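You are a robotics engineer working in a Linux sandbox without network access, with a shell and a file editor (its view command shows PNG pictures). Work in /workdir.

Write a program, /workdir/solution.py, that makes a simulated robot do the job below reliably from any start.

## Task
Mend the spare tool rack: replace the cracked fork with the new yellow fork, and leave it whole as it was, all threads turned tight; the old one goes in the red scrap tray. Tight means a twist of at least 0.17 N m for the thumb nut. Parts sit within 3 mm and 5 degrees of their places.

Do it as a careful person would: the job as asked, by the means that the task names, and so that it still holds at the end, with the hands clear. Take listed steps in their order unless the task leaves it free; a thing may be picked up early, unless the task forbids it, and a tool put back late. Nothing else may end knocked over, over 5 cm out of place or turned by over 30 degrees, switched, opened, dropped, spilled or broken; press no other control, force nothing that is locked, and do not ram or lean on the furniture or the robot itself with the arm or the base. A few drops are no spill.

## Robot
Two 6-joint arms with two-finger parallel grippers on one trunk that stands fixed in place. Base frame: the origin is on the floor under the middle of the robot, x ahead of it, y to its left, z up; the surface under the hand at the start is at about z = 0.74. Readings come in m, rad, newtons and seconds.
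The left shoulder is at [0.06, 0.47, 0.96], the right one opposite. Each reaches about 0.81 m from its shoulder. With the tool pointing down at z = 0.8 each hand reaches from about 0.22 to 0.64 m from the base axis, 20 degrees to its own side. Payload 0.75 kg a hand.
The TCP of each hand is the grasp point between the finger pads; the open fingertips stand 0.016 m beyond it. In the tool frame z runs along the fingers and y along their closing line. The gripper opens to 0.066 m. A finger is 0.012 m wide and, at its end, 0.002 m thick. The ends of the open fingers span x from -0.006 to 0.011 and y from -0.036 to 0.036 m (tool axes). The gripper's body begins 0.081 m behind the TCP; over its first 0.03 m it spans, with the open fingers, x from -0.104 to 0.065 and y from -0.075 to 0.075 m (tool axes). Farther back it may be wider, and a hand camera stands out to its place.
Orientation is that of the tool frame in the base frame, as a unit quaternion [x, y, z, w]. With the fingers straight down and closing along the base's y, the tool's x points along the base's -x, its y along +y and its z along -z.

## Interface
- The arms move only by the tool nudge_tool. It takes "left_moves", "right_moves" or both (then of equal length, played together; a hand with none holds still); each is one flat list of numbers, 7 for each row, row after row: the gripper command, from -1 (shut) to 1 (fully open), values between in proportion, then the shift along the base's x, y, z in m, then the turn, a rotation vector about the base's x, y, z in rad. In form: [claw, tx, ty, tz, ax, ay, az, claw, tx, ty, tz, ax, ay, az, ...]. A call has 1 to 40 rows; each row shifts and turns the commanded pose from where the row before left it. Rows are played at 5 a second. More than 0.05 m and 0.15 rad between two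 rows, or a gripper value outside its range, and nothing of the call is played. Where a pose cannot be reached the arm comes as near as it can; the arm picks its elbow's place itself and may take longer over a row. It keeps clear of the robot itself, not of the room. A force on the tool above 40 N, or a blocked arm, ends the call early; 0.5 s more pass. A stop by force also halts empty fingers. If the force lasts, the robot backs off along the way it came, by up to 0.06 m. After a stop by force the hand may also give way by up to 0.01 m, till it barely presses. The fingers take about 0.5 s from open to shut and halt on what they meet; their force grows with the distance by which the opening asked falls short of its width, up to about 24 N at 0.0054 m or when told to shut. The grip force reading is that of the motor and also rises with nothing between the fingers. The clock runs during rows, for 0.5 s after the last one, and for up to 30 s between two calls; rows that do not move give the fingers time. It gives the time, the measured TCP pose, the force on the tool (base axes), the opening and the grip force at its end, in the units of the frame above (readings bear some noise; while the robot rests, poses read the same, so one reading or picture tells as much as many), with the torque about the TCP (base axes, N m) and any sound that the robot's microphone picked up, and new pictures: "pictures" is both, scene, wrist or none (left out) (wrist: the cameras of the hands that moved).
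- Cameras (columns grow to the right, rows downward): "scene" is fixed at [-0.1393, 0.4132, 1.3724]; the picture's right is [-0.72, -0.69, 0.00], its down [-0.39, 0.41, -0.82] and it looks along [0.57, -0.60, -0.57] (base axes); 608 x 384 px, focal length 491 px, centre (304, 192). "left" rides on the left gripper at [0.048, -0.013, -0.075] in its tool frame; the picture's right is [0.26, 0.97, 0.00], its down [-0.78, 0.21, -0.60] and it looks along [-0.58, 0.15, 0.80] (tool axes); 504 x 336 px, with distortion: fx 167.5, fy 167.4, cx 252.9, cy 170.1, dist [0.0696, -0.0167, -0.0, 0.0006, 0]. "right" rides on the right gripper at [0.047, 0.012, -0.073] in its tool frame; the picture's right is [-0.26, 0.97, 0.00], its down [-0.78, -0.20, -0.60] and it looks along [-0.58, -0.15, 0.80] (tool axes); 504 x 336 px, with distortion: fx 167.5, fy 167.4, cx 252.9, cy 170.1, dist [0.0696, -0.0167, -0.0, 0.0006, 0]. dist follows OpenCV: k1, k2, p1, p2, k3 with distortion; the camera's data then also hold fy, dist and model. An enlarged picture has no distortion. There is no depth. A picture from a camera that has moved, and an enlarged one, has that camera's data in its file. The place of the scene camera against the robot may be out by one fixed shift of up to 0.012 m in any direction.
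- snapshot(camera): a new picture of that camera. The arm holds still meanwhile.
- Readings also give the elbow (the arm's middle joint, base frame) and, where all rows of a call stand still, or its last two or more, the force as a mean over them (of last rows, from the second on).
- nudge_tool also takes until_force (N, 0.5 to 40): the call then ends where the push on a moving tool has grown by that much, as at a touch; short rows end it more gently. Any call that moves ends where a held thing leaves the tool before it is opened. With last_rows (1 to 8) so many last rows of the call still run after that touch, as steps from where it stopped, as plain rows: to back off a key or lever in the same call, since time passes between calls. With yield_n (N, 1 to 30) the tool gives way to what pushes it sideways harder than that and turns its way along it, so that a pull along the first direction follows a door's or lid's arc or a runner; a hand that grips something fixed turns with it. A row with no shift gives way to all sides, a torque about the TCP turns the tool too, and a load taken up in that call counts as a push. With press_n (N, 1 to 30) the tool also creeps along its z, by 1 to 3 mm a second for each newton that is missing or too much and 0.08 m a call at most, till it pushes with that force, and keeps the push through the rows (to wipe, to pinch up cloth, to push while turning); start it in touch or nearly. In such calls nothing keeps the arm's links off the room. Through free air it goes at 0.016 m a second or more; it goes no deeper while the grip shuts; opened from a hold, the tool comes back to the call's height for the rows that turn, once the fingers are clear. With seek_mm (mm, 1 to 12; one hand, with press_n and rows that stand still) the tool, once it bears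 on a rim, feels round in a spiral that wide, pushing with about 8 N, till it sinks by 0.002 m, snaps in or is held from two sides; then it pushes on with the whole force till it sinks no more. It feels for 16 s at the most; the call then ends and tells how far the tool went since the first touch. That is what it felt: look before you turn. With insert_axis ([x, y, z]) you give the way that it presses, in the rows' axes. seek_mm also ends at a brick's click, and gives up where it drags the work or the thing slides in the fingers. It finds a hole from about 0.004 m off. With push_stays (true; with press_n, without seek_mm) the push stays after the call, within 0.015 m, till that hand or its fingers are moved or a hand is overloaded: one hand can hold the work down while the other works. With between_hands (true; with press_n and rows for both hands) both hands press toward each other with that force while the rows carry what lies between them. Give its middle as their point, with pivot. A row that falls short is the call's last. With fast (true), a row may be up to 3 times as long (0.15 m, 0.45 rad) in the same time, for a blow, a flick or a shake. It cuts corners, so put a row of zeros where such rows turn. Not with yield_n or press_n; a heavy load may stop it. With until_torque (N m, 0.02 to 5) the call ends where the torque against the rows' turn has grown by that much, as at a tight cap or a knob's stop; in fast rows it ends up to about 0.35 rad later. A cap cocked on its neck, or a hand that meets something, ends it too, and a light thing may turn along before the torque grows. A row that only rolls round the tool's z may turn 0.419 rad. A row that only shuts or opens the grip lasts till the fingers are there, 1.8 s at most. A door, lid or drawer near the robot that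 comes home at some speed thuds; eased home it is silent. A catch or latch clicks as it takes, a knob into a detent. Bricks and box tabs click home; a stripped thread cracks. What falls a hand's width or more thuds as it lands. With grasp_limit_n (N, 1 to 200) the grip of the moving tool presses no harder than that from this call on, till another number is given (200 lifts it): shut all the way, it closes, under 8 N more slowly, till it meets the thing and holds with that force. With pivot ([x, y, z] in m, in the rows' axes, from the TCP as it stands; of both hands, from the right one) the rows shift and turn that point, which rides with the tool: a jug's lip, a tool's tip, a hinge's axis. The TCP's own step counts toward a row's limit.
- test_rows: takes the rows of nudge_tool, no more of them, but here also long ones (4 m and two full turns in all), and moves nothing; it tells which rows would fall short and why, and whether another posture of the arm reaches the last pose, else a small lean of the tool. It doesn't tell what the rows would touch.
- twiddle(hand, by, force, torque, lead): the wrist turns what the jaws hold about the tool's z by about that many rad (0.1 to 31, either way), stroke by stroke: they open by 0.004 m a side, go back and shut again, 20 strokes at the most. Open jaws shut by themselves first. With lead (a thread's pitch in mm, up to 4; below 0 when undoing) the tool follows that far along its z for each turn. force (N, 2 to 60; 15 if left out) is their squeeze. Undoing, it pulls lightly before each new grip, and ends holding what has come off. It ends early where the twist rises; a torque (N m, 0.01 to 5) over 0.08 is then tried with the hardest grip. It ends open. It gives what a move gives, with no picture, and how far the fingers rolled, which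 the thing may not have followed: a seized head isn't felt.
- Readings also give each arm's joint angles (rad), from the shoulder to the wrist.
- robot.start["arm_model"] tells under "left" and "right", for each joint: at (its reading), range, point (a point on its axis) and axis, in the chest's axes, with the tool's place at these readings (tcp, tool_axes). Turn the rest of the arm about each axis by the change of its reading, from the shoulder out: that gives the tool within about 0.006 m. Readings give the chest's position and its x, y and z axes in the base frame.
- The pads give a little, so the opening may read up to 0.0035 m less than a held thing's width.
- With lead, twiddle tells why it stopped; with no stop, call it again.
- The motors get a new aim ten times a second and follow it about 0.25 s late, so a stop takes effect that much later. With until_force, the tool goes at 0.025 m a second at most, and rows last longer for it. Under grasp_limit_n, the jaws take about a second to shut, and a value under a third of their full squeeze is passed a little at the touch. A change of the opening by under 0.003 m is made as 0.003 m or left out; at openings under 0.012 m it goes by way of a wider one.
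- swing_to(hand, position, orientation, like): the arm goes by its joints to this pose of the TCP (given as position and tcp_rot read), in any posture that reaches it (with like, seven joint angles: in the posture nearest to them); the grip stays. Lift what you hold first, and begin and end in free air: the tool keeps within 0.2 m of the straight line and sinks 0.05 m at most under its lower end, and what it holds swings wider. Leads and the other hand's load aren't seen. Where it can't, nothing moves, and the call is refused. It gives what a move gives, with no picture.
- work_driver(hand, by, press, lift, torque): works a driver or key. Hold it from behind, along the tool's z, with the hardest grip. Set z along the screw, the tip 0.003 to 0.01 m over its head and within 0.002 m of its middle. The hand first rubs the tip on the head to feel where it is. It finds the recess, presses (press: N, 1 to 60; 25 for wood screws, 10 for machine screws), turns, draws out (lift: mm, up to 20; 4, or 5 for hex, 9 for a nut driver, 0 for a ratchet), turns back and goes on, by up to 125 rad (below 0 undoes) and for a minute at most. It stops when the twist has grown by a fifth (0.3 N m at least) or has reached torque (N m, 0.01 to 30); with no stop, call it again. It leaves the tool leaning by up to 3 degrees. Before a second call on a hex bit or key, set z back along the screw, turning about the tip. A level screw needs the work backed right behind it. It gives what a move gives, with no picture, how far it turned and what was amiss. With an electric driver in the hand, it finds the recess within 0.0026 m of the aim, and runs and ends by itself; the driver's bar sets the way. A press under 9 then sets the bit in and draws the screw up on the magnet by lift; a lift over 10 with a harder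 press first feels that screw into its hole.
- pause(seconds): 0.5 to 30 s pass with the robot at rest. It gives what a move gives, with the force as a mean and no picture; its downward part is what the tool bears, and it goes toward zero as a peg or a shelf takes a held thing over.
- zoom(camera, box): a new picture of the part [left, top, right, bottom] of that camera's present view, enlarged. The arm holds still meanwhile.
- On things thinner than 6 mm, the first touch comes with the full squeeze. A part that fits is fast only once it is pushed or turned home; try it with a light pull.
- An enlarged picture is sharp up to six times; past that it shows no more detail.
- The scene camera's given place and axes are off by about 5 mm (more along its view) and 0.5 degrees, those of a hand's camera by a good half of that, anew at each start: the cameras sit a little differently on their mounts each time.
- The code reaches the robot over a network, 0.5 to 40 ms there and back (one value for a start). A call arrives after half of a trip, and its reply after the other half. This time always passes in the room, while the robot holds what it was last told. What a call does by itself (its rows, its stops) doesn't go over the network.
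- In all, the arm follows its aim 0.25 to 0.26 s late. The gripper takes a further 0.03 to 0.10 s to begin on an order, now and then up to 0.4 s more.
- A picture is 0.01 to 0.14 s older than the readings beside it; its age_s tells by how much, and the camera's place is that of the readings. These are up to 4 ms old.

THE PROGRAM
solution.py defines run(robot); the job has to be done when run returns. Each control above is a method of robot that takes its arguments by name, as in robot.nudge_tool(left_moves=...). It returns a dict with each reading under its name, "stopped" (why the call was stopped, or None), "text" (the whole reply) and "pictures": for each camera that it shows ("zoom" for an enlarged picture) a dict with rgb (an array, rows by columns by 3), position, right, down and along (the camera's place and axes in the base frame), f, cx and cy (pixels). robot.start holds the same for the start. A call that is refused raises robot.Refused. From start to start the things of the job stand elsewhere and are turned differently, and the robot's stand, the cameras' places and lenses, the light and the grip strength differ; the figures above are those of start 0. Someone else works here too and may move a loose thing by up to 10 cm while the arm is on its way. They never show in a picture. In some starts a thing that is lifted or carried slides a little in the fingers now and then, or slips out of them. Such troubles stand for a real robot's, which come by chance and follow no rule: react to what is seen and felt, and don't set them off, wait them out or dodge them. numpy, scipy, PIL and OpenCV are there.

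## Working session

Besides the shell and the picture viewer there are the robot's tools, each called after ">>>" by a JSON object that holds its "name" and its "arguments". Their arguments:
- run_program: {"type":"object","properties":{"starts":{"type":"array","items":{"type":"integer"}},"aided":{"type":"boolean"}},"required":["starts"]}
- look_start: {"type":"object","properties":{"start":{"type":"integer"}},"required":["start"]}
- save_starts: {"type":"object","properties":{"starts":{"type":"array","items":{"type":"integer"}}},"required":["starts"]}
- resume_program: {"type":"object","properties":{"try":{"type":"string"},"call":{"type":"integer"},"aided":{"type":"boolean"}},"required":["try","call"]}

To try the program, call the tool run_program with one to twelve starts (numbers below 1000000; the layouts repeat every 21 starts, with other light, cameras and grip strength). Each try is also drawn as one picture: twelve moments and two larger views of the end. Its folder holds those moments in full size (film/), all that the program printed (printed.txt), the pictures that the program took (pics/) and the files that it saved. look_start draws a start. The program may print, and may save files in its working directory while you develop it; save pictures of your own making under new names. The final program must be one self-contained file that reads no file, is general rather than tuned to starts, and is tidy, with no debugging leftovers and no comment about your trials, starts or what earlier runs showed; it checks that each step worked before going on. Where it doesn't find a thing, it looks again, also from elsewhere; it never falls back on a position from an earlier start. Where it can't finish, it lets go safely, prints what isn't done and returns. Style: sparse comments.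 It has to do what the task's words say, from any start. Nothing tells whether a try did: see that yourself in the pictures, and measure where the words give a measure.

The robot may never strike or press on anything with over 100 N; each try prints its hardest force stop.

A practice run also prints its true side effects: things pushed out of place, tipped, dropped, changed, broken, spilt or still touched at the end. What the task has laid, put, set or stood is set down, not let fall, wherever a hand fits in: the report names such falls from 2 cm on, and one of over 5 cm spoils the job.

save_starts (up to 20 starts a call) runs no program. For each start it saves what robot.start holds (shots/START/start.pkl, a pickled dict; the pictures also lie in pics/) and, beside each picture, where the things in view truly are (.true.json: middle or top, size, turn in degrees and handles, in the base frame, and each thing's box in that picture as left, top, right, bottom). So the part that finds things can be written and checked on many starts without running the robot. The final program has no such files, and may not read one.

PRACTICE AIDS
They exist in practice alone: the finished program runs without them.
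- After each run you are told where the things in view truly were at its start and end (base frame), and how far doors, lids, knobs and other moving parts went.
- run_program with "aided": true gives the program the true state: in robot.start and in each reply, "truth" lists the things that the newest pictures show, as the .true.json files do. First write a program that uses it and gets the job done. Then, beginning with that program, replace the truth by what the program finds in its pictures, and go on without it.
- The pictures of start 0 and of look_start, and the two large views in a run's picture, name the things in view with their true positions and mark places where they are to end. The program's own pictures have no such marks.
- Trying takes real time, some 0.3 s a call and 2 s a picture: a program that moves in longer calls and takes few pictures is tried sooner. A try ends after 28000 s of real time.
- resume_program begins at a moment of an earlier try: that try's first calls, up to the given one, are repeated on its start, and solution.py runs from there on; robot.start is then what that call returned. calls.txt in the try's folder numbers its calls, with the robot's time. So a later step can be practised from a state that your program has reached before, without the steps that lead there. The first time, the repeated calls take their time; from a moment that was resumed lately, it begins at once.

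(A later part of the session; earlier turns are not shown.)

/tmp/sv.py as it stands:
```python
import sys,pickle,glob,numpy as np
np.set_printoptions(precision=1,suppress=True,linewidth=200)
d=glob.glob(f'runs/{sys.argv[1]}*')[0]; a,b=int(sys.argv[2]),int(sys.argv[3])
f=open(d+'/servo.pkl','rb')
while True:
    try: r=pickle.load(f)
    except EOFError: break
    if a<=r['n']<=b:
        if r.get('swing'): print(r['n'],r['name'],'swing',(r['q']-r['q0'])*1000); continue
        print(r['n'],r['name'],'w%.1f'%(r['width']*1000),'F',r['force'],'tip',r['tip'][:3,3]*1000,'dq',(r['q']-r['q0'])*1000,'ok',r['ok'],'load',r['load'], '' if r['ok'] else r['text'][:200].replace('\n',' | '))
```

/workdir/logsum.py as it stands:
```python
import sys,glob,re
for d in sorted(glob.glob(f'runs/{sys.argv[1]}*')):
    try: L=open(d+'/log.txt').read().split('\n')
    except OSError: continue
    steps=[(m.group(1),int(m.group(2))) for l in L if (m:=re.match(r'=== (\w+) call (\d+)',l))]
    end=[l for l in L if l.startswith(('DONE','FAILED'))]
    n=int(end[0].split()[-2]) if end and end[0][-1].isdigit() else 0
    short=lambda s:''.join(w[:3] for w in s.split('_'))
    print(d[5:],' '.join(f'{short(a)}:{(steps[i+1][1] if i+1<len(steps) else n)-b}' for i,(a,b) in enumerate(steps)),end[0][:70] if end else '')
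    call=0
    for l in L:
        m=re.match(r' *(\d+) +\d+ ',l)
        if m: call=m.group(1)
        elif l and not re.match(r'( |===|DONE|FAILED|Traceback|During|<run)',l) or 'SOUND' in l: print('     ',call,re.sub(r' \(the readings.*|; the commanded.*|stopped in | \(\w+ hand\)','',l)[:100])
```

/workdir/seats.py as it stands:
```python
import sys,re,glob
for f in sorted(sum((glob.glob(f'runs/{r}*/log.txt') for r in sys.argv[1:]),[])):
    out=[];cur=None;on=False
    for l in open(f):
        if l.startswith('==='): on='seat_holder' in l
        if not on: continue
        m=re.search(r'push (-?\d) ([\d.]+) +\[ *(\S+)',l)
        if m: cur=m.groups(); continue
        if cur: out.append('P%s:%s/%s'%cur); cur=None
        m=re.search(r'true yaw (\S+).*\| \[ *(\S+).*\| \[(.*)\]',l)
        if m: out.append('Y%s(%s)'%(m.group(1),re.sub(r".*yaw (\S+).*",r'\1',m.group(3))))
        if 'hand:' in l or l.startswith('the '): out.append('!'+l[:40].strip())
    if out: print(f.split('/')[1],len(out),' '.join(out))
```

>>> {"name": "run_program", "arguments": {"starts": [128,129,130,131,132,133,134,135,136,137,138,142], "aided": true}}

```text
start 128: the program ran to its end; ended at 2258 s after 1151 calls; force stops 1, the hardest at 44 N; side effects: none; picture: runs/049_start128/film.png
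truly, at the start (base frame, m): yellow fork middle [0.447, 0.211, 0.849], turned 90.0 degrees; clamp strip middle [0.465, 0.211, 0.858], turned -90.0 degrees; spare tool holder middle [0.408, 0.211, 0.849], turned -90.0 degrees; yellow fork middle [0.519, 0.387, 0.744], turned 90.0 degrees; clamp strip middle [0.465, 0.103, 0.858], turned -90.0 degrees; spare tool holder middle [0.408, 0.103, 0.849], turned -90.0 degrees; yellow fork middle [0.447, -0.006, 0.849], turned 90.0 degrees; clamp strip middle [0.465, -0.006, 0.858], turned -90.0 degrees; spare tool holder middle [0.408, -0.006, 0.849], turned -90.0 degrees; thumb nut middle [0.465, 0.234, 0.869], turned -90.0 degrees; thumb nut middle [0.465, 0.19, 0.869], turned -90.0 degrees; thumb nut middle [0.465, 0.125, 0.869], turned -90.0 degrees; thumb nut middle [0.465, 0.081, 0.869], turned -90.0 degrees; thumb nut middle [0.465, 0.017, 0.869], turned -90.0 degrees; thumb nut middle [0.465, -0.027, 0.869], turned -90.0 degrees; cracked fork middle [0.447, 0.103, 0.849], turned 90.0 degrees
truly, at the end (base frame, m): yellow fork middle [0.447, 0.211, 0.849], turned 90.0 degrees; clamp strip middle [0.465, 0.211, 0.858], turned -90.0 degrees; spare tool holder middle [0.408, 0.211, 0.849], turned -90.0 degrees; yellow fork middle [0.448, 0.102, 0.849], turned 90.0 degrees; clamp strip middle [0.466, 0.102, 0.858], turned -90.0 degrees; spare tool holder middle [0.409, 0.102, 0.849], turned -91.0 degrees; yellow fork middle [0.447, -0.006, 0.849], turned 90.0 degrees; clamp strip middle [0.465, -0.006, 0.858], turned -90.0 degrees; spare tool holder middle [0.408, -0.006, 0.849], turned -90.0 degrees; thumb nut middle [0.465, 0.234, 0.869], turned -90.0 degrees; thumb nut middle [0.465, 0.19, 0.869], turned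 -90.0 degrees; thumb nut middle [0.465, 0.125, 0.869], turned 38.0 degrees; thumb nut middle [0.465, 0.081, 0.869], turned 34.0 degrees; thumb nut middle [0.465, 0.017, 0.869], turned -90.0 degrees; thumb nut middle [0.465, -0.027, 0.869], turned -90.0 degrees; cracked fork middle [0.351, -0.176, 0.748], turned -91.0 degrees
DONE [] 1151 2258.3 | cpu 162

start 129: the program ran to its end; ended at 2457 s after 1347 calls; force stops 0; side effects: none; picture: runs/049_start129/film.png
truly, at the start (base frame, m): yellow fork middle [0.447, 0.111, 0.849], turned 90.0 degrees; clamp strip middle [0.465, 0.111, 0.858], turned -90.0 degrees; spare tool holder middle [0.408, 0.111, 0.849], turned -90.0 degrees; yellow fork middle [0.297, 0.082, 0.744], turned 93.0 degrees; clamp strip middle [0.465, 0.003, 0.858], turned -90.0 degrees; spare tool holder middle [0.408, 0.003, 0.849], turned -90.0 degrees; yellow fork middle [0.447, -0.106, 0.849], turned 90.0 degrees; clamp strip middle [0.465, -0.106, 0.858], turned -90.0 degrees; spare tool holder middle [0.408, -0.106, 0.849], turned -90.0 degrees; thumb nut middle [0.465, 0.134, 0.869], turned -90.0 degrees; thumb nut middle [0.465, 0.09, 0.869], turned -90.0 degrees; thumb nut middle [0.465, 0.025, 0.869], turned -90.0 degrees; thumb nut middle [0.465, -0.019, 0.869], turned -90.0 degrees; thumb nut middle [0.465, -0.083, 0.869], turned -90.0 degrees; thumb nut middle [0.465, -0.127, 0.869], turned -90.0 degrees; cracked fork middle [0.447, 0.003, 0.849], turned 90.0 degrees
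truly, at the end (base frame, m): yellow fork middle [0.447, 0.111, 0.849], turned 90.0 degrees; clamp strip middle [0.465, 0.111, 0.858], turned -90.0 degrees; spare tool holder middle [0.408, 0.111, 0.849], turned -90.0 degrees; yellow fork middle [0.448, 0.004, 0.849], turned 90.0 degrees; clamp strip middle [0.466, 0.004, 0.858], turned -90.0 degrees; spare tool holder middle [0.408, 0.003, 0.849], turned -90.0 degrees; yellow fork middle [0.447, -0.106, 0.849], turned 90.0 degrees; clamp strip middle [0.465, -0.106, 0.858], turned -90.0 degrees; spare tool holder middle [0.408, -0.106, 0.849], turned -90.0 degrees; thumb nut middle [0.465, 0.134, 0.869], turned -90.0 degrees; thumb nut middle [0.465, 0.09, 0.869], turned -90.0 degrees; thumb nut middle [0.465, 0.025, 0.869], turned 73.0 degrees; thumb nut middle [0.465, -0.019, 0.869], turned 19.0 degrees; thumb nut middle [0.465, -0.083, 0.869], turned -90.0 degrees; thumb nut middle [0.465, -0.127, 0.869], turned -90.0 degrees; cracked fork middle [0.351, -0.276, 0.748], turned -91.0 degrees
DONE [] 1347 2456.6 | cpu 153

start 130: the program ran to its end; ended at 1660 s after 893 calls; force stops 0; side effects: none; picture: runs/049_start130/film.png
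truly, at the start (base frame, m): yellow fork middle [0.447, 0.111, 0.849], turned 90.0 degrees; clamp strip middle [0.465, 0.111, 0.858], turned -90.0 degrees; spare tool holder middle [0.408, 0.111, 0.849], turned -90.0 degrees; yellow fork middle [0.35, 0.268, 0.744], turned 84.0 degrees; clamp strip middle [0.465, 0.003, 0.858], turned -90.0 degrees; spare tool holder middle [0.408, 0.003, 0.849], turned -90.0 degrees; yellow fork middle [0.447, -0.106, 0.849], turned 90.0 degrees; clamp strip middle [0.465, -0.106, 0.858], turned -90.0 degrees; spare tool holder middle [0.408, -0.106, 0.849], turned -90.0 degrees; thumb nut middle [0.465, 0.134, 0.869], turned -90.0 degrees; thumb nut middle [0.465, 0.09, 0.869], turned -90.0 degrees; thumb nut middle [0.465, 0.025, 0.869], turned -90.0 degrees; thumb nut middle [0.465, -0.019, 0.869], turned -90.0 degrees; thumb nut middle [0.465, -0.083, 0.869], turned -90.0 degrees; thumb nut middle [0.465, -0.127, 0.869], turned -90.0 degrees; cracked fork middle [0.447, 0.003, 0.849], turned 90.0 degrees
truly, at the end (base frame, m): yellow fork middle [0.447, 0.111, 0.849], turned 90.0 degrees; clamp strip middle [0.465, 0.111, 0.858], turned -90.0 degrees; spare tool holder middle [0.408, 0.111, 0.849], turned -90.0 degrees; yellow fork middle [0.447, 0.002, 0.849], turned 90.0 degrees; clamp strip middle [0.373, 0.002, 0.744], turned 39.0 degrees; spare tool holder middle [0.337, 0.245, 0.763], turned -180.0 degrees; yellow fork middle [0.447, -0.106, 0.849], turned 90.0 degrees; clamp strip middle [0.465, -0.106, 0.858], turned -90.0 degrees; spare tool holder middle [0.408, -0.106, 0.849], turned -90.0 degrees; thumb nut middle [0.465, 0.134, 0.869], turned -90.0 degrees; thumb nut middle [0.465, 0.09, 0.869], turned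 -90.0 degrees; thumb nut middle [0.323, -0.072, 0.747], turned -94.0 degrees; thumb nut middle [0.303, -0.131, 0.747], turned -29.0 degrees; thumb nut middle [0.465, -0.083, 0.869], turned -90.0 degrees; thumb nut middle [0.465, -0.127, 0.869], turned -90.0 degrees; cracked fork middle [0.351, -0.275, 0.748], turned -90.0 degrees
truly, parts that move: right sprung finger turns from 0 (shut) to 16 (open) degrees: -0 at the start, -0 to -0 on the way, -0 at the end; left sprung finger turns from 0 (shut) to 16 (open) degrees: -0 at the start, -0 to -0 on the way, -0 at the end; right sprung finger turns from 0 (shut) to 16 (open) degrees: -0 at the start, -0 to -0 on the way, -0 at the end; right sprung finger turns from 0 (shut) to 16 (open) degrees: -0 at the start, -0 to -0 on the way, -0 at the end
FAILED Trouble('there is no free place for the clamp strip') ['the clamp strip is not in its place', 'the thumb nuts are not both tight', 'the tool holder is not in its seat'] 893 1660.2 | cpu 132

start 131: the program ran to its end; ended at 1960 s after 915 calls; force stops 0; side effects: none; picture: runs/049_start131/film.png
truly, at the start (base frame, m): yellow fork middle [0.497, 0.212, 0.849], turned 90.0 degrees; clamp strip middle [0.515, 0.212, 0.858], turned -90.0 degrees; spare tool holder middle [0.458, 0.212, 0.849], turned -90.0 degrees; yellow fork middle [0.372, 0.064, 0.744], turned 61.0 degrees; clamp strip middle [0.515, 0.103, 0.858], turned -90.0 degrees; spare tool holder middle [0.458, 0.103, 0.849], turned -90.0 degrees; yellow fork middle [0.497, -0.005, 0.849], turned 90.0 degrees; clamp strip middle [0.515, -0.005, 0.858], turned -90.0 degrees; spare tool holder middle [0.458, -0.005, 0.849], turned -90.0 degrees; thumb nut middle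 [0.515, 0.234, 0.869], turned -90.0 degrees; thumb nut middle [0.515, 0.19, 0.869], turned -90.0 degrees; thumb nut middle [0.515, 0.125, 0.869], turned -90.0 degrees; thumb nut middle [0.515, 0.081, 0.869], turned -90.0 degrees; thumb nut middle [0.515, 0.017, 0.869], turned -90.0 degrees; thumb nut middle [0.515, -0.027, 0.869], turned -90.0 degrees; cracked fork middle [0.497, 0.103, 0.849], turned 90.0 degrees
truly, at the end (base frame, m): yellow fork middle [0.497, 0.212, 0.849], turned 90.0 degrees; clamp strip middle [0.515, 0.212, 0.858], turned -90.0 degrees; spare tool holder middle [0.458, 0.212, 0.849], turned -90.0 degrees; yellow fork middle [0.498, 0.102, 0.849], turned 90.0 degrees; clamp strip middle [0.515, 0.103, 0.858], turned -90.0 degrees; spare tool holder middle [0.48, -0.104, 0.761], turned -117.0 degrees; yellow fork middle [0.497, -0.005, 0.849], turned 90.0 degrees; clamp strip middle [0.515, -0.005, 0.858], turned -90.0 degrees; spare tool holder middle [0.458, -0.005, 0.849], turned -90.0 degrees; thumb nut middle [0.515, 0.234, 0.869], turned -90.0 degrees; thumb nut middle [0.515, 0.19, 0.869], turned -90.0 degrees; thumb nut middle [0.515, 0.125, 0.869], turned 71.0 degrees; thumb nut middle [0.515, 0.081, 0.869], turned 19.0 degrees; thumb nut middle [0.515, 0.017, 0.869], turned -90.0 degrees; thumb nut middle [0.515, -0.027, 0.869], turned -90.0 degrees; cracked fork middle [0.336, 0.356, 0.744], turned -70.0 degrees
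FAILED Gone('the tool holder is lost') ['the cracked fork is not in the scrap tray', 'the tool holder is not in its seat'] 915 1959.7 | cpu 136

start 132: the program ran to its end; ended at 2126 s after 1093 calls; force stops 1, the hardest at 40 N; side effects: none; picture: runs/049_start132/film.png
truly, at the start (base frame, m): yellow fork middle [0.447, 0.012, 0.849], turned 90.0 degrees; clamp strip middle [0.465, 0.012, 0.858], turned -90.0 degrees; spare tool holder middle [0.408, 0.012, 0.849], turned -90.0 degrees; yellow fork middle [0.317, 0.129, 0.744], turned -26.0 degrees; clamp strip middle [0.465, -0.097, 0.858], turned -90.0 degrees; spare tool holder middle [0.408, -0.097, 0.849], turned -90.0 degrees; yellow fork middle [0.447, -0.205, 0.849], turned 90.0 degrees; clamp strip middle [0.465, -0.205, 0.858], turned -90.0 degrees; spare tool holder middle [0.408, -0.205, 0.849], turned -90.0 degrees; thumb nut middle [0.465, 0.034, 0.869], turned -90.0 degrees; thumb nut middle [0.465, -0.01, 0.869], turned -90.0 degrees; thumb nut middle [0.465, -0.075, 0.869], turned -90.0 degrees; thumb nut middle [0.465, -0.119, 0.869], turned -90.0 degrees; thumb nut middle [0.465, -0.183, 0.869], turned -90.0 degrees; thumb nut middle [0.465, -0.227, 0.869], turned -90.0 degrees; cracked fork middle [0.447, -0.097, 0.849], turned 90.0 degrees
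truly, at the end (base frame, m): yellow fork middle [0.447, 0.012, 0.849], turned 90.0 degrees; clamp strip middle [0.465, 0.012, 0.858], turned -90.0 degrees; spare tool holder middle [0.408, 0.012, 0.849], turned -90.0 degrees; yellow fork middle [0.448, -0.096, 0.849], turned 90.0 degrees; clamp strip middle [0.466, -0.096, 0.858], turned -90.0 degrees; spare tool holder middle [0.409, -0.096, 0.849], turned -90.0 degrees; yellow fork middle [0.447, -0.205, 0.849], turned 90.0 degrees; clamp strip middle [0.465, -0.205, 0.858], turned -90.0 degrees; spare tool holder middle [0.408, -0.205, 0.849], turned -90.0 degrees; thumb nut middle [0.465, 0.034, 0.869], turned -90.0 degrees; thumb nut middle [0.465, -0.01, 0.869], turned -90.0 degrees; thumb nut middle [0.465, -0.075, 0.869], turned 151.0 degrees; thumb nut middle [0.465, -0.119, 0.869], turned 150.0 degrees; thumb nut middle [0.465, -0.183, 0.869], turned -90.0 degrees; thumb nut middle [0.465, -0.227, 0.869], turned -90.0 degrees; cracked fork middle [0.383, -0.377, 0.748], turned 90.0 degrees
DONE [] 1093 2125.9 | cpu 151

start 133: the program ran to its end; ended at 3154 s after 1888 calls; force stops 0; side effects: none; picture: runs/049_start133/film.png
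truly, at the start (base frame, m): yellow fork middle [0.497, 0.111, 0.849], turned 90.0 degrees; clamp strip middle [0.515, 0.111, 0.858], turned -90.0 degrees; spare tool holder middle [0.458, 0.111, 0.849], turned -90.0 degrees; yellow fork middle [0.374, 0.176, 0.744], turned -152.0 degrees; clamp strip middle [0.515, 0.003, 0.858], turned -90.0 degrees; spare tool holder middle [0.458, 0.003, 0.849], turned -90.0 degrees; yellow fork middle [0.497, -0.106, 0.849], turned 90.0 degrees; clamp strip middle [0.515, -0.106, 0.858], turned -90.0 degrees; spare tool holder middle [0.458, -0.106, 0.849], turned -90.0 degrees; thumb nut middle [0.515, 0.134, 0.869], turned -90.0 degrees; thumb nut middle [0.515, 0.09, 0.869], turned -90.0 degrees; thumb nut middle [0.515, 0.025, 0.869], turned -90.0 degrees; thumb nut middle [0.515, -0.019, 0.869], turned -90.0 degrees; thumb nut middle [0.515, -0.083, 0.869], turned -90.0 degrees; thumb nut middle [0.515, -0.127, 0.869], turned -90.0 degrees; cracked fork middle [0.497, 0.003, 0.849], turned 90.0 degrees
truly, at the end (base frame, m): yellow fork middle [0.497, 0.111, 0.849], turned 90.0 degrees; clamp strip middle [0.515, 0.111, 0.858], turned -90.0 degrees; spare tool holder middle [0.458, 0.111, 0.849], turned -90.0 degrees; yellow fork middle [0.498, 0.004, 0.849], turned 90.0 degrees; clamp strip middle [0.516, 0.004, 0.858], turned -90.0 degrees; spare tool holder middle [0.459, 0.004, 0.849], turned -90.0 degrees; yellow fork middle [0.497, -0.106, 0.849], turned 90.0 degrees; clamp strip middle [0.515, -0.106, 0.858], turned -90.0 degrees; spare tool holder middle [0.458, -0.106, 0.849], turned -90.0 degrees; thumb nut middle [0.515, 0.134, 0.869], turned -90.0 degrees; thumb nut middle [0.515, 0.09, 0.869], turned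 -90.0 degrees; thumb nut middle [0.515, 0.025, 0.869], turned 8.0 degrees; thumb nut middle [0.515, -0.019, 0.869], turned -41.0 degrees; thumb nut middle [0.515, -0.083, 0.869], turned -90.0 degrees; thumb nut middle [0.515, -0.127, 0.869], turned -90.0 degrees; cracked fork middle [0.399, -0.276, 0.748], turned -93.0 degrees
DONE [] 1888 3154.4 | cpu 149

start 134: the program ran to its end; ended at 2139 s after 1073 calls; force stops 0; side effects: none; picture: runs/049_start134/film.png
truly, at the start (base frame, m): yellow fork middle [0.447, 0.011, 0.849], turned 90.0 degrees; clamp strip middle [0.465, 0.011, 0.858], turned -90.0 degrees; spare tool holder middle [0.408, 0.011, 0.849], turned -90.0 degrees; yellow fork middle [0.341, -0.145, 0.744], turned 99.0 degrees; clamp strip middle [0.465, -0.097, 0.858], turned -90.0 degrees; spare tool holder middle [0.408, -0.097, 0.849], turned -90.0 degrees; yellow fork middle [0.447, -0.206, 0.849], turned 90.0 degrees; clamp strip middle [0.465, -0.206, 0.858], turned -90.0 degrees; spare tool holder middle [0.408, -0.206, 0.849], turned -90.0 degrees; thumb nut middle [0.465, 0.034, 0.869], turned -90.0 degrees; thumb nut middle [0.465, -0.01, 0.869], turned -90.0 degrees; thumb nut middle [0.465, -0.075, 0.869], turned -90.0 degrees; thumb nut middle [0.465, -0.183, 0.869], turned -90.0 degrees; thumb nut middle [0.465, -0.227, 0.869], turned -90.0 degrees; cracked fork middle [0.447, -0.097, 0.849], turned 90.0 degrees; red scrap tray top [0.368, -0.377, 0.744], turned -90.0 degrees
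truly, at the end (base frame, m): yellow fork middle [0.447, 0.011, 0.849], turned 90.0 degrees; clamp strip middle [0.465, 0.011, 0.858], turned -90.0 degrees; spare tool holder middle [0.408, 0.011, 0.849], turned -90.0 degrees; yellow fork middle [0.447, -0.097, 0.849], turned 90.0 degrees; clamp strip middle [0.466, -0.096, 0.858], turned -90.0 degrees; spare tool holder middle [0.409, -0.097, 0.849], turned -89.0 degrees; yellow fork middle [0.447, -0.206, 0.849], turned 90.0 degrees; clamp strip middle [0.465, -0.206, 0.858], turned -90.0 degrees; spare tool holder middle [0.408, -0.206, 0.849], turned -90.0 degrees; thumb nut middle [0.465, 0.034, 0.869], turned -90.0 degrees; thumb nut middle [0.465, -0.01, 0.869], turned -90.0 degrees; thumb nut middle [0.465, -0.075, 0.869], turned 110.0 degrees; thumb nut middle [0.465, -0.119, 0.869], turned 50.0 degrees; thumb nut middle [0.465, -0.183, 0.869], turned -90.0 degrees; thumb nut middle [0.465, -0.227, 0.869], turned -90.0 degrees; cracked fork middle [0.39, -0.377, 0.748], turned 90.0 degrees
DONE [] 1073 2138.5 | cpu 129

start 135: the program ran to its end; ended at 2821 s after 1577 calls; force stops 0; side effects: none; picture: runs/049_start135/film.png
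truly, at the start (base frame, m): yellow fork middle [0.497, 0.111, 0.849], turned 90.0 degrees; clamp strip middle [0.515, 0.111, 0.858], turned -90.0 degrees; spare tool holder middle [0.458, 0.111, 0.849], turned -90.0 degrees; yellow fork middle [0.405, 0.175, 0.744], turned 131.0 degrees; clamp strip middle [0.515, 0.003, 0.858], turned -90.0 degrees; spare tool holder middle [0.458, 0.003, 0.849], turned -90.0 degrees; yellow fork middle [0.497, -0.106, 0.849], turned 90.0 degrees; clamp strip middle [0.515, -0.106, 0.858], turned -90.0 degrees; spare tool holder middle [0.458, -0.106, 0.849], turned -90.0 degrees; thumb nut middle [0.515, 0.134, 0.869], turned -90.0 degrees; thumb nut middle [0.515, 0.09, 0.869], turned -90.0 degrees; thumb nut middle [0.515, 0.025, 0.869], turned -90.0 degrees; thumb nut middle [0.515, -0.019, 0.869], turned -90.0 degrees; thumb nut middle [0.515, -0.083, 0.869], turned -90.0 degrees; thumb nut middle [0.515, -0.127, 0.869], turned -90.0 degrees; cracked fork middle [0.497, 0.003, 0.849], turned 90.0 degrees
truly, at the end (base frame, m): yellow fork middle [0.497, 0.111, 0.849], turned 90.0 degrees; clamp strip middle [0.515, 0.111, 0.858], turned -90.0 degrees; spare tool holder middle [0.458, 0.111, 0.849], turned -90.0 degrees; yellow fork middle [0.497, 0.003, 0.849], turned 90.0 degrees; clamp strip middle [0.515, 0.003, 0.858], turned -89.0 degrees; spare tool holder middle [0.277, -0.013, 0.761], turned -92.0 degrees; yellow fork middle [0.497, -0.106, 0.849], turned 90.0 degrees; clamp strip middle [0.515, -0.106, 0.858], turned -90.0 degrees; spare tool holder middle [0.458, -0.106, 0.849], turned -90.0 degrees; thumb nut middle [0.515, 0.134, 0.869], turned -90.0 degrees; thumb nut middle [0.515, 0.09, 0.869], turned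 -90.0 degrees; thumb nut middle [0.515, 0.025, 0.869], turned 9.0 degrees; thumb nut middle [0.515, -0.019, 0.869], turned -35.0 degrees; thumb nut middle [0.515, -0.083, 0.869], turned -90.0 degrees; thumb nut middle [0.515, -0.127, 0.869], turned -90.0 degrees; cracked fork middle [0.404, -0.275, 0.748], turned -90.0 degrees
FAILED Trouble('the tool holder is not seen in the fork') ['the tool holder is not in its seat'] 1577 2820.7 | cpu 141

start 136: the program ran to its end; ended at 1318 s after 624 calls; force stops 0; side effects: none; picture: runs/049_start136/film.png
truly, at the start (base frame, m): yellow fork middle [0.447, 0.212, 0.849], turned 90.0 degrees; clamp strip middle [0.465, 0.212, 0.858], turned -90.0 degrees; spare tool holder middle [0.408, 0.212, 0.849], turned -90.0 degrees; yellow fork middle [0.324, 0.063, 0.744], turned 64.0 degrees; clamp strip middle [0.465, 0.103, 0.858], turned -90.0 degrees; spare tool holder middle [0.408, 0.103, 0.849], turned -90.0 degrees; yellow fork middle [0.447, -0.005, 0.849], turned 90.0 degrees; clamp strip middle [0.465, -0.005, 0.858], turned -90.0 degrees; spare tool holder middle [0.408, -0.005, 0.849], turned -90.0 degrees; thumb nut middle [0.465, 0.234, 0.869], turned -90.0 degrees; thumb nut middle [0.465, 0.19, 0.869], turned -90.0 degrees; thumb nut middle [0.465, 0.125, 0.869], turned -90.0 degrees; thumb nut middle [0.465, 0.081, 0.869], turned -90.0 degrees; thumb nut middle [0.465, 0.017, 0.869], turned -90.0 degrees; thumb nut middle [0.465, -0.027, 0.869], turned -90.0 degrees; cracked fork middle [0.447, 0.103, 0.849], turned 90.0 degrees
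truly, at the end (base frame, m): yellow fork middle [0.447, 0.212, 0.849], turned 90.0 degrees; clamp strip middle [0.465, 0.212, 0.858], turned -90.0 degrees; spare tool holder middle [0.408, 0.212, 0.849], turned -90.0 degrees; yellow fork middle [0.448, 0.103, 0.849], turned 90.0 degrees; clamp strip middle [0.305, 0.275, 0.744], turned -137.0 degrees; spare tool holder middle [0.374, -0.277, 0.763], turned 90.0 degrees; yellow fork middle [0.447, -0.005, 0.849], turned 90.0 degrees; clamp strip middle [0.465, -0.005, 0.858], turned -90.0 degrees; spare tool holder middle [0.408, -0.005, 0.849], turned -90.0 degrees; thumb nut middle [0.465, 0.234, 0.869], turned -90.0 degrees; thumb nut middle [0.465, 0.19, 0.869], turned -90.0 degrees; thumb nut middle [0.246, 0.237, 0.747], turned 155.0 degrees; thumb nut middle [0.283, 0.18, 0.747], turned -157.0 degrees; thumb nut middle [0.465, 0.017, 0.869], turned -90.0 degrees; thumb nut middle [0.465, -0.027, 0.869], turned -90.0 degrees; cracked fork middle [0.284, -0.041, 0.744], turned -89.0 degrees
FAILED Gone('the clamp strip is not to be seen') ['the cracked fork is not in the scrap tray', 'the clamp strip is not in its place', 'the thumb nuts are not both tight', 'the tool holder is not in it | cpu 112

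start 137: the program ran to its end; ended at 2375 s after 1213 calls; force stops 0; side effects: none; picture: runs/049_start137/film.png
truly, at the start (base frame, m): yellow fork middle [0.447, 0.111, 0.849], turned 90.0 degrees; clamp strip middle [0.465, 0.111, 0.858], turned -90.0 degrees; spare tool holder middle [0.408, 0.111, 0.849], turned -90.0 degrees; yellow fork middle [0.351, 0.247, 0.744], turned 155.0 degrees; clamp strip middle [0.465, 0.003, 0.858], turned -90.0 degrees; spare tool holder middle [0.408, 0.003, 0.849], turned -90.0 degrees; yellow fork middle [0.447, -0.106, 0.849], turned 90.0 degrees; clamp strip middle [0.465, -0.106, 0.858], turned -90.0 degrees; spare tool holder middle [0.408, -0.106, 0.849], turned -90.0 degrees; thumb nut middle [0.465, 0.134, 0.869], turned -90.0 degrees; thumb nut middle [0.465, 0.09, 0.869], turned -90.0 degrees; thumb nut middle [0.465, 0.025, 0.869], turned -90.0 degrees; thumb nut middle [0.465, -0.019, 0.869], turned -90.0 degrees; thumb nut middle [0.465, -0.083, 0.869], turned -90.0 degrees; thumb nut middle [0.465, -0.127, 0.869], turned -90.0 degrees; cracked fork middle [0.447, 0.003, 0.849], turned 90.0 degrees
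truly, at the end (base frame, m): yellow fork middle [0.447, 0.111, 0.849], turned 90.0 degrees; clamp strip middle [0.465, 0.111, 0.858], turned -90.0 degrees; spare tool holder middle [0.408, 0.111, 0.849], turned -90.0 degrees; yellow fork middle [0.448, 0.002, 0.849], turned 90.0 degrees; clamp strip middle [0.465, 0.004, 0.858], turned -90.0 degrees; spare tool holder middle [0.407, 0.003, 0.849], turned -88.0 degrees; yellow fork middle [0.447, -0.106, 0.849], turned 90.0 degrees; clamp strip middle [0.465, -0.106, 0.858], turned -90.0 degrees; spare tool holder middle [0.408, -0.106, 0.849], turned -90.0 degrees; thumb nut middle [0.465, 0.134, 0.869], turned -90.0 degrees; thumb nut middle [0.465, 0.09, 0.869], turned -90.0 degrees; thumb nut middle [0.465, 0.025, 0.869], turned -1.0 degrees; thumb nut middle [0.465, -0.019, 0.869], turned 22.0 degrees; thumb nut middle [0.465, -0.083, 0.869], turned -90.0 degrees; thumb nut middle [0.465, -0.127, 0.869], turned -90.0 degrees; cracked fork middle [0.347, -0.276, 0.748], turned -89.0 degrees
truly, parts that move: right sprung finger turns from 0 (shut) to 16 (open) degrees: -0 at the start, -0 to -0 on the way, -0 at the end; left sprung finger turns from 0 (shut) to 16 (open) degrees: -0 at the start, -0 to -0 on the way, -0 at the end; right sprung finger turns from 0 (shut) to 16 (open) degrees: -0 at the start, -0 to -0 on the way, -0 at the end; right sprung finger turns from 0 (shut) to 16 (open) degrees: -0 at the start, -0 to -0 on the way, -0 at the end
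DONE [] 1213 2375.2 | cpu 176

start 138: the program ran to its end; ended at 2597 s after 1430 calls; force stops 0; side effects: none; picture: runs/049_start138/film.png
truly, at the start (base frame, m): yellow fork middle [0.447, 0.111, 0.849], turned 90.0 degrees; clamp strip middle [0.465, 0.111, 0.858], turned -90.0 degrees; spare tool holder middle [0.408, 0.111, 0.849], turned -90.0 degrees; yellow fork middle [0.398, 0.273, 0.744], turned 126.0 degrees; clamp strip middle [0.465, 0.003, 0.858], turned -90.0 degrees; spare tool holder middle [0.408, 0.003, 0.849], turned -90.0 degrees; yellow fork middle [0.447, -0.106, 0.849], turned 90.0 degrees; clamp strip middle [0.465, -0.106, 0.858], turned -90.0 degrees; spare tool holder middle [0.408, -0.106, 0.849], turned -90.0 degrees; thumb nut middle [0.465, 0.134, 0.869], turned -90.0 degrees; thumb nut middle [0.465, 0.09, 0.869], turned -90.0 degrees; thumb nut middle [0.465, 0.025, 0.869], turned -90.0 degrees; thumb nut middle [0.465, -0.019, 0.869], turned -90.0 degrees; thumb nut middle [0.465, -0.083, 0.869], turned -90.0 degrees; thumb nut middle [0.465, -0.127, 0.869], turned -90.0 degrees; cracked fork middle [0.447, 0.003, 0.849], turned 90.0 degrees
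truly, at the end (base frame, m): yellow fork middle [0.447, 0.111, 0.849], turned 90.0 degrees; clamp strip middle [0.465, 0.111, 0.858], turned -90.0 degrees; spare tool holder middle [0.408, 0.111, 0.849], turned -90.0 degrees; yellow fork middle [0.448, 0.004, 0.849], turned 90.0 degrees; clamp strip middle [0.465, 0.004, 0.858], turned -90.0 degrees; spare tool holder middle [0.409, 0.003, 0.849], turned -89.0 degrees; yellow fork middle [0.447, -0.106, 0.849], turned 90.0 degrees; clamp strip middle [0.465, -0.106, 0.858], turned -90.0 degrees; spare tool holder middle [0.408, -0.106, 0.849], turned -90.0 degrees; thumb nut middle [0.465, 0.134, 0.869], turned -90.0 degrees; thumb nut middle [0.465, 0.09, 0.869], turned -90.0 degrees; thumb nut middle [0.465, 0.025, 0.869], turned 0.0 degrees; thumb nut middle [0.465, -0.019, 0.869], turned 4.0 degrees; thumb nut middle [0.465, -0.083, 0.869], turned -90.0 degrees; thumb nut middle [0.465, -0.127, 0.869], turned -90.0 degrees; cracked fork middle [0.353, -0.277, 0.748], turned -90.0 degrees
DONE [] 1430 2596.7 | cpu 186

start 142: the program ran to its end; ended at 2141 s after 1061 calls; force stops 0; side effects: none; picture: runs/049_start142/film.png
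truly, at the start (base frame, m): yellow fork middle [0.273, 0.36, 0.849], turned 135.0 degrees; clamp strip middle [0.285, 0.372, 0.858], turned -45.0 degrees; spare tool holder middle [0.245, 0.332, 0.849], turned -45.0 degrees; yellow fork middle [0.288, 0.145, 0.744], turned 35.0 degrees; clamp strip middle [0.362, 0.296, 0.858], turned -45.0 degrees; spare tool holder middle [0.322, 0.255, 0.849], turned -45.0 degrees; yellow fork middle [0.426, 0.206, 0.849], turned 135.0 degrees; clamp strip middle [0.439, 0.219, 0.858], turned -45.0 degrees; spare tool holder middle [0.398, 0.179, 0.849], turned -45.0 degrees; thumb nut middle [0.27, 0.388, 0.869], turned -45.0 degrees; thumb nut middle [0.301, 0.357, 0.869], turned -45.0 degrees; thumb nut middle [0.346, 0.311, 0.869], turned -45.0 degrees; thumb nut middle [0.378, 0.28, 0.869], turned -45.0 degrees; thumb nut middle [0.423, 0.234, 0.869], turned -45.0 degrees; thumb nut middle [0.454, 0.203, 0.869], turned -45.0 degrees; cracked fork middle [0.349, 0.283, 0.849], turned 135.0 degrees
truly, at the end (base frame, m): yellow fork middle [0.273, 0.36, 0.849], turned 135.0 degrees; clamp strip middle [0.285, 0.372, 0.858], turned -45.0 degrees; spare tool holder middle [0.245, 0.332, 0.849], turned -45.0 degrees; yellow fork middle [0.349, 0.282, 0.849], turned 135.0 degrees; clamp strip middle [0.363, 0.295, 0.858], turned -45.0 degrees; spare tool holder middle [0.322, 0.255, 0.849], turned -44.0 degrees; yellow fork middle [0.426, 0.206, 0.849], turned 135.0 degrees; clamp strip middle [0.439, 0.219, 0.858], turned -45.0 degrees; spare tool holder middle [0.398, 0.179, 0.849], turned -45.0 degrees; thumb nut middle [0.27, 0.388, 0.869], turned -45.0 degrees; thumb nut middle [0.301, 0.357, 0.869], turned -45.0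 degrees; thumb nut middle [0.346, 0.311, 0.869], turned 172.0 degrees; thumb nut middle [0.378, 0.28, 0.869], turned 95.0 degrees; thumb nut middle [0.423, 0.234, 0.869], turned -45.0 degrees; thumb nut middle [0.454, 0.203, 0.869], turned -45.0 degrees; cracked fork middle [0.477, 0.019, 0.748], turned -46.0 degrees
DONE [] 1061 2141.2 | cpu 161
```

```bash
cd /workdir; python3 logsum.py 049 | cut -c1-230; python3 seats.py 049; grep -v "^the thumb" /tmp/mcnut3.txt | cut -c1-160
```

```text
049_start128 stanew:46 pulhol:17 offhol:3 hanoverig:23 holasi:4 disthu:73 disthu:80 discla:48 discra:45 mounew:69 moucla:57 tigthu:169 tigthu:178 brihol:28 hanhol:38 seahol:107 dis:84 DONE [] 1151 2258.3
      306 left hand: row 6: the force on the tool passed its limit at 44 N
049_start129 stanew:0 pulhol:18 offhol:3 hanovelef:29 holasi:3 disthu:106 disthu:123 discla:46 discra:60 mounew:83 moucla:63 tigthu:215 tigthu:244 brihol:33 hanhol:35 seahol:216 dis:2 DONE [] 1347 2456.6
      813 the thumb nut is not where it should be
049_start130 stanew:46 pulhol:24 offhol:3 hanovelef:25 holasi:4 disthu:92 disthu:83 discla:50 discra:60 mounew:71 moucla:287 parcla:80 FAILED Trouble('there is no free place for the clamp strip') ['the cla
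      796 the place for the clamp strip is out of reach
      796 there is no free place for the clamp strip
      796 there is no free place for the clamp strip
049_start131 stanew:0 pulhol:22 offhol:3 hanoverig:24 holasi:3 disthu:77 disthu:87 discla:40 discra:45 mounew:60 moucla:74 tigthu:186 tigthu:180 brihol:39 FAILED Gone('the tool holder is lost') ['the cracked fork is not in th
      509 the thumb nut is not where it should be
      898    SOUND 902 ['heard: thud']
      898 right hand: row 1: the held thing left the tool
      898 the tool holder is not where it should be
049_start132 stanew:48 pulhol:22 offhol:3 hanovelef:30 holasi:2 disthu:66 disthu:74 discla:52 discra:64 mounew:68 moucla:53 tigthu:198 tigthu:169 brihol:27 hanhol:35 seahol:109 dis:2 DONE [] 1093 2125.9
      293 right hand: row 2: the force on the tool passed its limit at 40 N
049_start133 stanew:45 pulhol:19 offhol:3 hanovelef:26 holasi:4 disthu:153 disthu:162 discla:54 discra:79 mounew:76 moucla:67 tigthu:267 tigthu:637 brihol:28 hanhol:37 seahol:156 dis:2 DONE [] 1888 3154.4
049_start134 stanew:0 pulhol:21 offhol:3 hanovelef:23 holasi:3 disthu:75 disthu:68 discla:46 discra:53 mounew:60 moucla:64 tigthu:184 tigthu:181 brihol:29 hanhol:40 seahol:151 dis:2 DONE [] 1073 2138.5
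049_start135 stanew:51 pulhol:22 offhol:3 hanovelef:25 holasi:4 disthu:169 disthu:165 discla:51 discra:54 mounew:83 moucla:71 tigthu:238 tigthu:428 brihol:33 hanhol:38 seahol:72 FAILED Trouble('the tool holder is not seen in the f
      1497    SOUND 1504 ['heard: thud']
      1504 the tool holder is not seen in the fork
      1504 the tool holder is not seen in the fork
049_start136 stanew:0 pulhol:16 offhol:3 hanoverig:26 holasi:3 disthu:73 disthu:74 discla:53 discra:44 mounew:96 moucla:170 FAILED Gone('the clamp strip is not to be seen') ['the cracked fork is
      168 left hand: row 27: the held thing left the tool
      168 the thumb nut is not where it should be
      387 left hand: row 11: the held thing left the tool
      387 the new fork is not where it should be
      488 left hand: row 14: the held thing left the tool
      488 the clamp strip is not where it should be
049_start137 stanew:51 pulhol:20 offhol:3 hanovelef:30 holasi:3 disthu:107 disthu:116 discla:50 discra:66 mounew:62 moucla:54 tigthu:172 tigthu:223 brihol:33 hanhol:38 seahol:115 dis:2 DONE [] 1213 2375.2
049_start138 stanew:47 pulhol:22 offhol:3 hanovelef:30 holasi:4 disthu:107 disthu:107 discla:60 discra:67 mounew:72 moucla:197 tigthu:171 tigthu:296 brihol:32 hanhol:38 seahol:107 dis:2 DONE [] 1430 2596.7
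      987    SOUND 989 ['heard: thud']
      987 right hand: row 25: the held thing left the tool
      987 the thumb nut is not where it should be
049_start142 stanew:38 pulhol:19 offhol:3 hanoverig:25 holasi:3 disthu:71 disthu:68 discla:47 discra:60 mounew:66 moucla:59 tigthu:169 tigthu:174 brihol:28 hanhol:52 seahol:113 dis:2 DONE [] 1061 2141.2
049_start128 5 P0:7.5/0.4 P1:6.0/12.1 P0:3.0/0.4 Y-18.0(162) Y-1.0(179)
049_start129 10 P0:7.5/0.7 P-1:7.5/0.3 P1:7.5/0.3 P-1:6.0/18.6 P0:7.5/0.2 P-1:7.5/40.3 P0:3.0/0.1 Y37.5(-143) Y7.5(-172) Y0.0(-180)
049_start132 5 P0:7.5/0.5 P-1:6.0/12.8 P0:3.0/0.3 Y18.5(-161) Y0.0(-180)
049_start133 7 P0:7.5/0.3 P-1:6.0/33.9 P1:7.5/0.1 P-1:6.0/32.8 P0:3.0/0.5 Y29.5(-151) Y0.0(-180)
049_start134 7 P0:7.5/0.6 P-1:6.0/13.4 P1:7.5/0.2 P-1:7.5/0.1 P0:4.5/12.7 Y27.5(-152) Y1.0(-179)
049_start135 2 !the tool holder is not seen in the fork !the tool holder is not seen in the fork
049_start137 5 P0:7.5/0.5 P-1:6.0/32. P1:7.5/15.2 Y31.5(-149) Y2.0(-178)
049_start138 5 P0:7.5/0.3 P-1:7.5/39.6 P0:3.0/0.2 Y21.5(-158) Y1.0(-179)
049_start142 5 P0:7.5/0.6 P1:7.5/20.1 P0:3.0/0.5 Y-25.0(155) Y1.5(-179)
0 lie 1 ok [-61.7, 25.8] 1.1 cpu 22 worst 6 r:thumb (-144,-98) r:thumb (-146,-118) r:thumb (-165,-160) r:thumb
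1 lie 1 ok [-59.2, 4.8] 169.8 cpu 20 worst 16 dragnut True (-78,61) l:thumb (-145,179) l:thumb
1 lie 1 ok [-81.0, 28.2] -139.6 cpu 14 worst 12 dragnut True (-127,65) l:thumb (-145,179) l:thumb
2 lie 1 ok [-111.7, 64.9] 60.2 cpu 14 worst 9 l:thumb (-145,81) l:thumb (-145,179) l:thumb
3 lie 2 ok [-57.9, -101.8] -99.9 cpu 97 worst 15 dragnut True (-91,-99) r:thumb (-184,-141) r:thumb (-145,-140) r:thumb
4 lie 0 ok [-60.2, -47.3] 31.5 cpu 55 worst 17 dragnut True (-114,-73) r:thumb
5 lie 1 ok [-50.1, 86.6] 94.1 cpu 17 worst 6 dragnut True (-109,93) l:thumb (-166,60) l:thumb (-185,79) l:thumb
6 lie 1 ok [-108.6, -90.8] -87.3 cpu 19 worst 9 r:thumb (-125,-161) r:thumb (-205,-80) r:thumb
7 lie 1 ok [-145.8, -97.3] 111.7 cpu 6 worst 16 r:thumb (-185,-98) r:thumb (-165,-80) r:thumb
8 lie 1 ok [-143.8, -112.1] 103.1 cpu 16 worst 8 r:thumb (-146,-18) r:thumb (-165,-160) r:thumb
9 lie 0 ok [-73.4, -101.2] -118.1 cpu 25 worst 11 r:thumb (-165,-80) r:thumb
9 lie 1 ok [-75.1, 50.4] 10.7 cpu 9 worst 16 r:thumb (-205,-78) r:thumb (-165,-80) r:thumb
10 lie 0 ok [-57.9, -20.2] -27.7 cpu 104 worst 10 dragnut True (-74,37) l:thumb (-185,79) l:thumb
10 lie 1 ok [-57.8, 128.1] 135.6 cpu 56 worst 13 dragnut True (-91,99) dragnut True (-115,99) dragnut True (-131,100) l:thumb (-125,121) l:thumb (-145,179) l:th
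10 lie 2 ok [-62.0, -35.2] -61.0 cpu 82 worst 8 l:thumb (-145,39) l:thumb (-146,178) l:thumb (-205,79) l:thumb
12 lie 1 ok [-75.5, -169.3] -142.8 cpu 21 worst 11 dragnut True (-123,-133) r:thumb (-165,-160) r:thumb
13 lie 1 ok [-52.7, -101.3] -33.7 cpu 15 worst 16 dragnut True (-112,-100) r:thumb (-205,-78) r:thumb (-165,-80) r:thumb
14 lie 1 ok [-75.2, 83.9] -140.1 cpu 16 worst -2 dragnut True (-134,93) l:thumb (-185,199) l:thumb
15 lie 1 ok [-54.3, 117.6] -21.6 cpu 49 worst 8 dragnut True (-89,99) dragnut True (-113,99) l:thumb (-146,198) l:thumb (-185,199) l:thumb
16 lie 0 FAIL the thumb nut lies out of reach [-128.0, 33.4] 37.7 cpu 85 worst 1000 dragnut False
16 lie 1 FAIL the thumb nut lies out of reach [-167.3, 79.2] 8.7 cpu 9 worst 1000 dragnut False
16 lie 1 FAIL the thumb nut lies out of reach [-72.6, 135.0] 17.8 cpu 9 worst 1000 dragnut False
16 lie 1 ok [-85.6, -25.6] -81.0 cpu 19 worst 12 l:thumb (-146,-81) l:thumb (-205,-40) l:thumb
16 lie 2 FAIL the thumb nut lies out of reach [-202.1, 96.0] 24.5 cpu 124 worst 1000 dragnut False
16 lie 2 FAIL the thumb nut lies out of reach [-52.7, 89.2] 65.6 cpu 122 worst 1000 dragnut False
18 lie 1 ok [-66.7, 43.3] 20.3 cpu 14 worst 16 dragnut True (-101,-5) r:thumb (-205,-78) r:thumb (-165,-80) r:thumb
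19 lie 1 ok [-89.4, 59.3] 125.0 cpu 20 worst 13 dragnut True (-142,86) l:thumb (-145,101) l:thumb (-205,159) l:thumb
```

```bash
cd /workdir && grep -A12 "=== bring" runs/049_start131/log.txt | cut -c1-180; python3 /tmp/sv.py 049_start131 890 906 | cut -c1-200; echo; grep -A32 "=== hang" runs/049_start135/log.txt | cut -c1-180; python3 /tmp/sv.py 049_start135 1494 1510 | cut -c1-200
```

```text
=== bring_holder_ call 876 t 1869
    look 885 0.59 [-0.2 -0.1 -0.3] [-0.1  0.1  0.1]
    measure 887 tool holder 0.74 [-0.6  0.1 -1.6] [ 0.7  0.  -0. ]
    measure 892 tool holder 0.73 [-1.6  0.6 -0.1] [-0.   0.3  0.2]
    measure 895 tool holder 0.75 [-5.5  2.  -2.8] [0.7 0.3 0.1]
896  1928 true at   [0.4 0.6 0.8] [-0.2  0.   0.1] w49.8 | [-174.1 -112.8    7.7] [ 0.8 -1.6  0.7] | ['[-167. -115.   10.] yaw -174 tilt 178']
898  1929 true gripped [-0.4  0.3  0.9] [-0.5  0.   0.4] w29.6 | [-174.  -112.8    7.6] [ 0.8 -1.5  0.5] | ['[-167. -115.   10.] yaw -175 tilt 178']
   SOUND 902 ['heard: thud']
right hand: stopped in row 1 (left hand): the held thing left the tool; the commanded pose is now the measured one
the tool holder is not where it should be
Traceback (most recent call last):
  File "solution.py", line 1371, in persist
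    if step(*arguments):
890 left swing [ 0.9  1.5  0.  -2.5  3.5  1.8]
893 left w49.8 F [-5.   8.8  3.1] tip [-164.2 -118.3   26.8] dq [-36.3  58.5 -54.3 -31.  -33.9  16.8] ok True load 0.0 
896 left w49.8 F [  4.  -11.5  -4.9] tip [-168.5 -114.7   24.3] dq [ 9.  -3.9 13.8 11.2 10.9  0.7] ok True load 0.0 
898 left w29.6 F [  3.9 -10.1   0. ] tip [-169.3 -114.9   24.4] dq [ 2.9  1.1 -0.  -1.3  4.8  9. ] ok True load 0.0 
900 left w29.3 F [-0.8  1.6  0.9] tip [-169.2 -114.7   24.7] dq [ 0.4 -0.1  0.4 -1.4  2.4  2.9] ok True load 4.5 
901 right w11.4 F [-0.9 -1.2 -3.4] tip [-168.5 -110.8   81.7] dq [-1.8 -0.6  2.   4.3 -2.6 -3.5] ok True load 0.0 
903 right swing [-0.   0.2 -1.3 -1.4  4.8  1.9]
903 right w22.4 F [-2.6 -2.8 -3. ] tip [-168.2 -110.6   82. ] dq [-1.2  1.3 -2.7  2.9  2.8 -4.8] ok False load 0.0 time_s: 1932.4 | left_position: [0.3371, 0.0013, 0.8775] | left_tcp_rot: [0.185, 0.84
904 right w30.4 F [1.6 3.5 0.3] tip [-167.1 -110.1   82.1] dq [-0.  -1.2  3.2  0.2 -9.7 -2.7] ok True load 0.0 
905 right w30.4 F [-0.6  0.5 -7.8] tip [-164.2 -145.8  142.6] dq [ -56.6 -135.5    1.5  -21.2  145.7   14. ] ok True load 0.0 
906 left w0.0 F [ 0.7 -1.9  3.1] tip [-169.5 -115.    24.9] dq [-0.2 -0.8  2.3 -0.9 -3.9  1.4] ok True load 0.0 

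=== hang_holder_ call 1467 t 2670
    measure 1471 tool holder 0.64 [ 1.   0.6 -0.4] [-0.1  0.5 -0. ]
1472  2684 true      [ 1.3 -1.5 -0.6] [-0.3 -0.4 -0.2] w29.9 | [-148.6   -1.5    9.9] [-0.3 -0.4 -0.2] | ['[-149.   -2.    9.] yaw 167 tilt 179']
    look 1478 0.69 [-0.1  0.2 -0.2] [-0.  -0.1 -0.1]
    measure 1480 tool holder 0.62 [ 0.  0. -0.] [-0.  0.  0.]
1487  2705 true before [0.3 0.3 0.8] [ 0.2  0.  -0.1] w29.9 | [-114.7    0.4    6.3] [ 0.2  0.  -0.1] | ['[-114.    0.    6.] yaw 167 tilt 179']
1489  2706 true -0.106 [ 0.4 -0.1  0.2] [-0.1 -0.2  0.1] w29.9 | [-105.5   -0.1    5.7] [-0.1 -0.2  0.1] | ['[-105.    0.    5.] yaw 168 tilt 179']
1491  2708 true -0.098 [ 0.1 -1.4 -1.3] [-0.  -0.  -0.3] w29.9 | [-97.9  -1.4   4.2] [-0.  -0.  -0.3] | ['[-97.  -2.   4.] yaw 167 tilt 179']
1493  2710 true -0.091 [-0.4 -2.  -1.5] [-0.5 -0.1 -0.4] w29.9 | [-91.4  -2.1   4.1] [-0.5 -0.1 -0.4] | ['[-91.  -2.   3.] yaw 167 tilt 179']
1495  2711 true -0.086 [-2.9 -1.2 -1.2] [-0.3 -0.3 -0. ] w29.8 | [-88.8  -1.3   4.3] [-0.3 -0.3 -0. ] | ['[-89.  -2.   4.] yaw 168 tilt 178']
1497  2713 true -0.082 [-5.1 -0.6 -1.1] [-0.3  0.3  0. ] w29.8 | [-87.2  -0.7   4.4] [-0.3  0.3  0. ] | ['[-88.  -2.   4.] yaw 170 tilt 175']
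    measure 1500 tool holder 0.65 [-0.5  0.2 -0.4] [-2.3  4.2 -0.4]
   SOUND 1504 ['heard: thud']
1504  2724 true back [0. 0. 0.] [0. 0. 0.] w50.0 | [-88.3   0.    4. ] [0. 0. 0.] | []
=== seat_holder_ call 1505 t 2724
    look 1510 0.86 [-0.1 -0.1 -0.3] [0. 0. 0.]
    measure 1512 tool holder 0.06 [ 0.  0. -0.] [-0. -0.  0.]
    measure 1514 tool holder 0.07 [-0.1 -0.  -0. ] [-0.  0.  0.]
    measure 1516 tool holder 0.05 [-0. -0.  0.] [ 0.  0. -0.]
    measure 1518 tool holder 0.06 [-0.1  0.  -0. ] [-0.  0.  0.]
    measure 1520 tool holder 0.10 [-0. -0. -0.] [ 0. -0. -0.]
the tool holder is not seen in the fork
    look 1527 0.77 [-0.3  0.8  0.2] [0.1 0.  0.1]
    look 1530 0.85 [ 0.1 -0.2 -0.1] [-0.  -0.1 -0. ]
    look 1534 0.83 [-0.5 -0.  -0.2] [-0.   0.1  0.1]
    measure 1536 tool holder 0.12 [-0.1  0.   0. ] [ 0.  0. -0.]
    measure 1538 tool holder 0.11 [-0.3 -0.  -0. ] [ 0. -0. -0.]
    measure 1540 tool holder 0.04 [ 0. -0. -0.] [ 0. -0.  0.]
    measure 1542 tool holder 0.04 [-0.1  0.  -0. ] [ 0.  0. -0.]
    measure 1544 tool holder 0.06 [ 0. -0. -0.] [ 0. -0.  0.]
the tool holder is not seen in the fork
    look 1551 0.80 [-0.3  0.4  0.2] [0.1 0.  0. ]
    look 1554 0.85 [ 0.2 -0.3 -0. ] [-0.1  0.  -0. ]
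1495 right w29.8 F [-12.8 -14.    2.8] tip [-84.6   0.6  19. ] dq [ -6.4   2.5  -2.7 -18.1  -8.9  10.4] ok True load 4.5 
1497 right w29.8 F [-18.8 -22.1   3.9] tip [-82.9   1.2  19.1] dq [ -5.3   0.6  -9.3  21.8 -11.8 -22.6] ok True load 4.5 
1501 right w29.8 F [0.7 3.2 0.2] tip [-82.    1.   18.7] dq [ -1.1   1.4   2.7 -15.1   0.9   7.1] ok True load 0.0 
1502 right w42.1 F [ 0.   2.6 -3.9] tip [-84.3   2.   18.2] dq [  3.5  -1.2  -0.5  13.5  -3.1 -12.8] ok True load 0.0 
1503 right w50.2 F [-2.3 -1.4 -0.2] tip [-85.4   3.   18.3] dq [ 1.8 -0.5  1.2 -4.4 -1.5  2.2] ok True load 0.0 
1504 right w50.0 F [ 6.  11.  -6.1] tip [-132.3  -18.1   49.8] dq [  78.2 -164.5  175.2   35.2   56.8   13.9] ok True load 0.0 
1506 right swing [ 0.  -1.4  2.  -2.7 -1.2  3.5]
1507 right w50.0 F [-3.  -5.   1.9] tip [-106.1   -5.9   79.9] dq [ -137.7   160.6  -706.6  1295.5   466.5 -1191.6] ok True load 0.0 
1508 right w40.0 F [-3.9 -5.5  2.5] tip [-105.8   -6.1   79.7] dq [-0.8  0.3  0.   0.5 -0.2 -0.6] ok True load 0.0 
```

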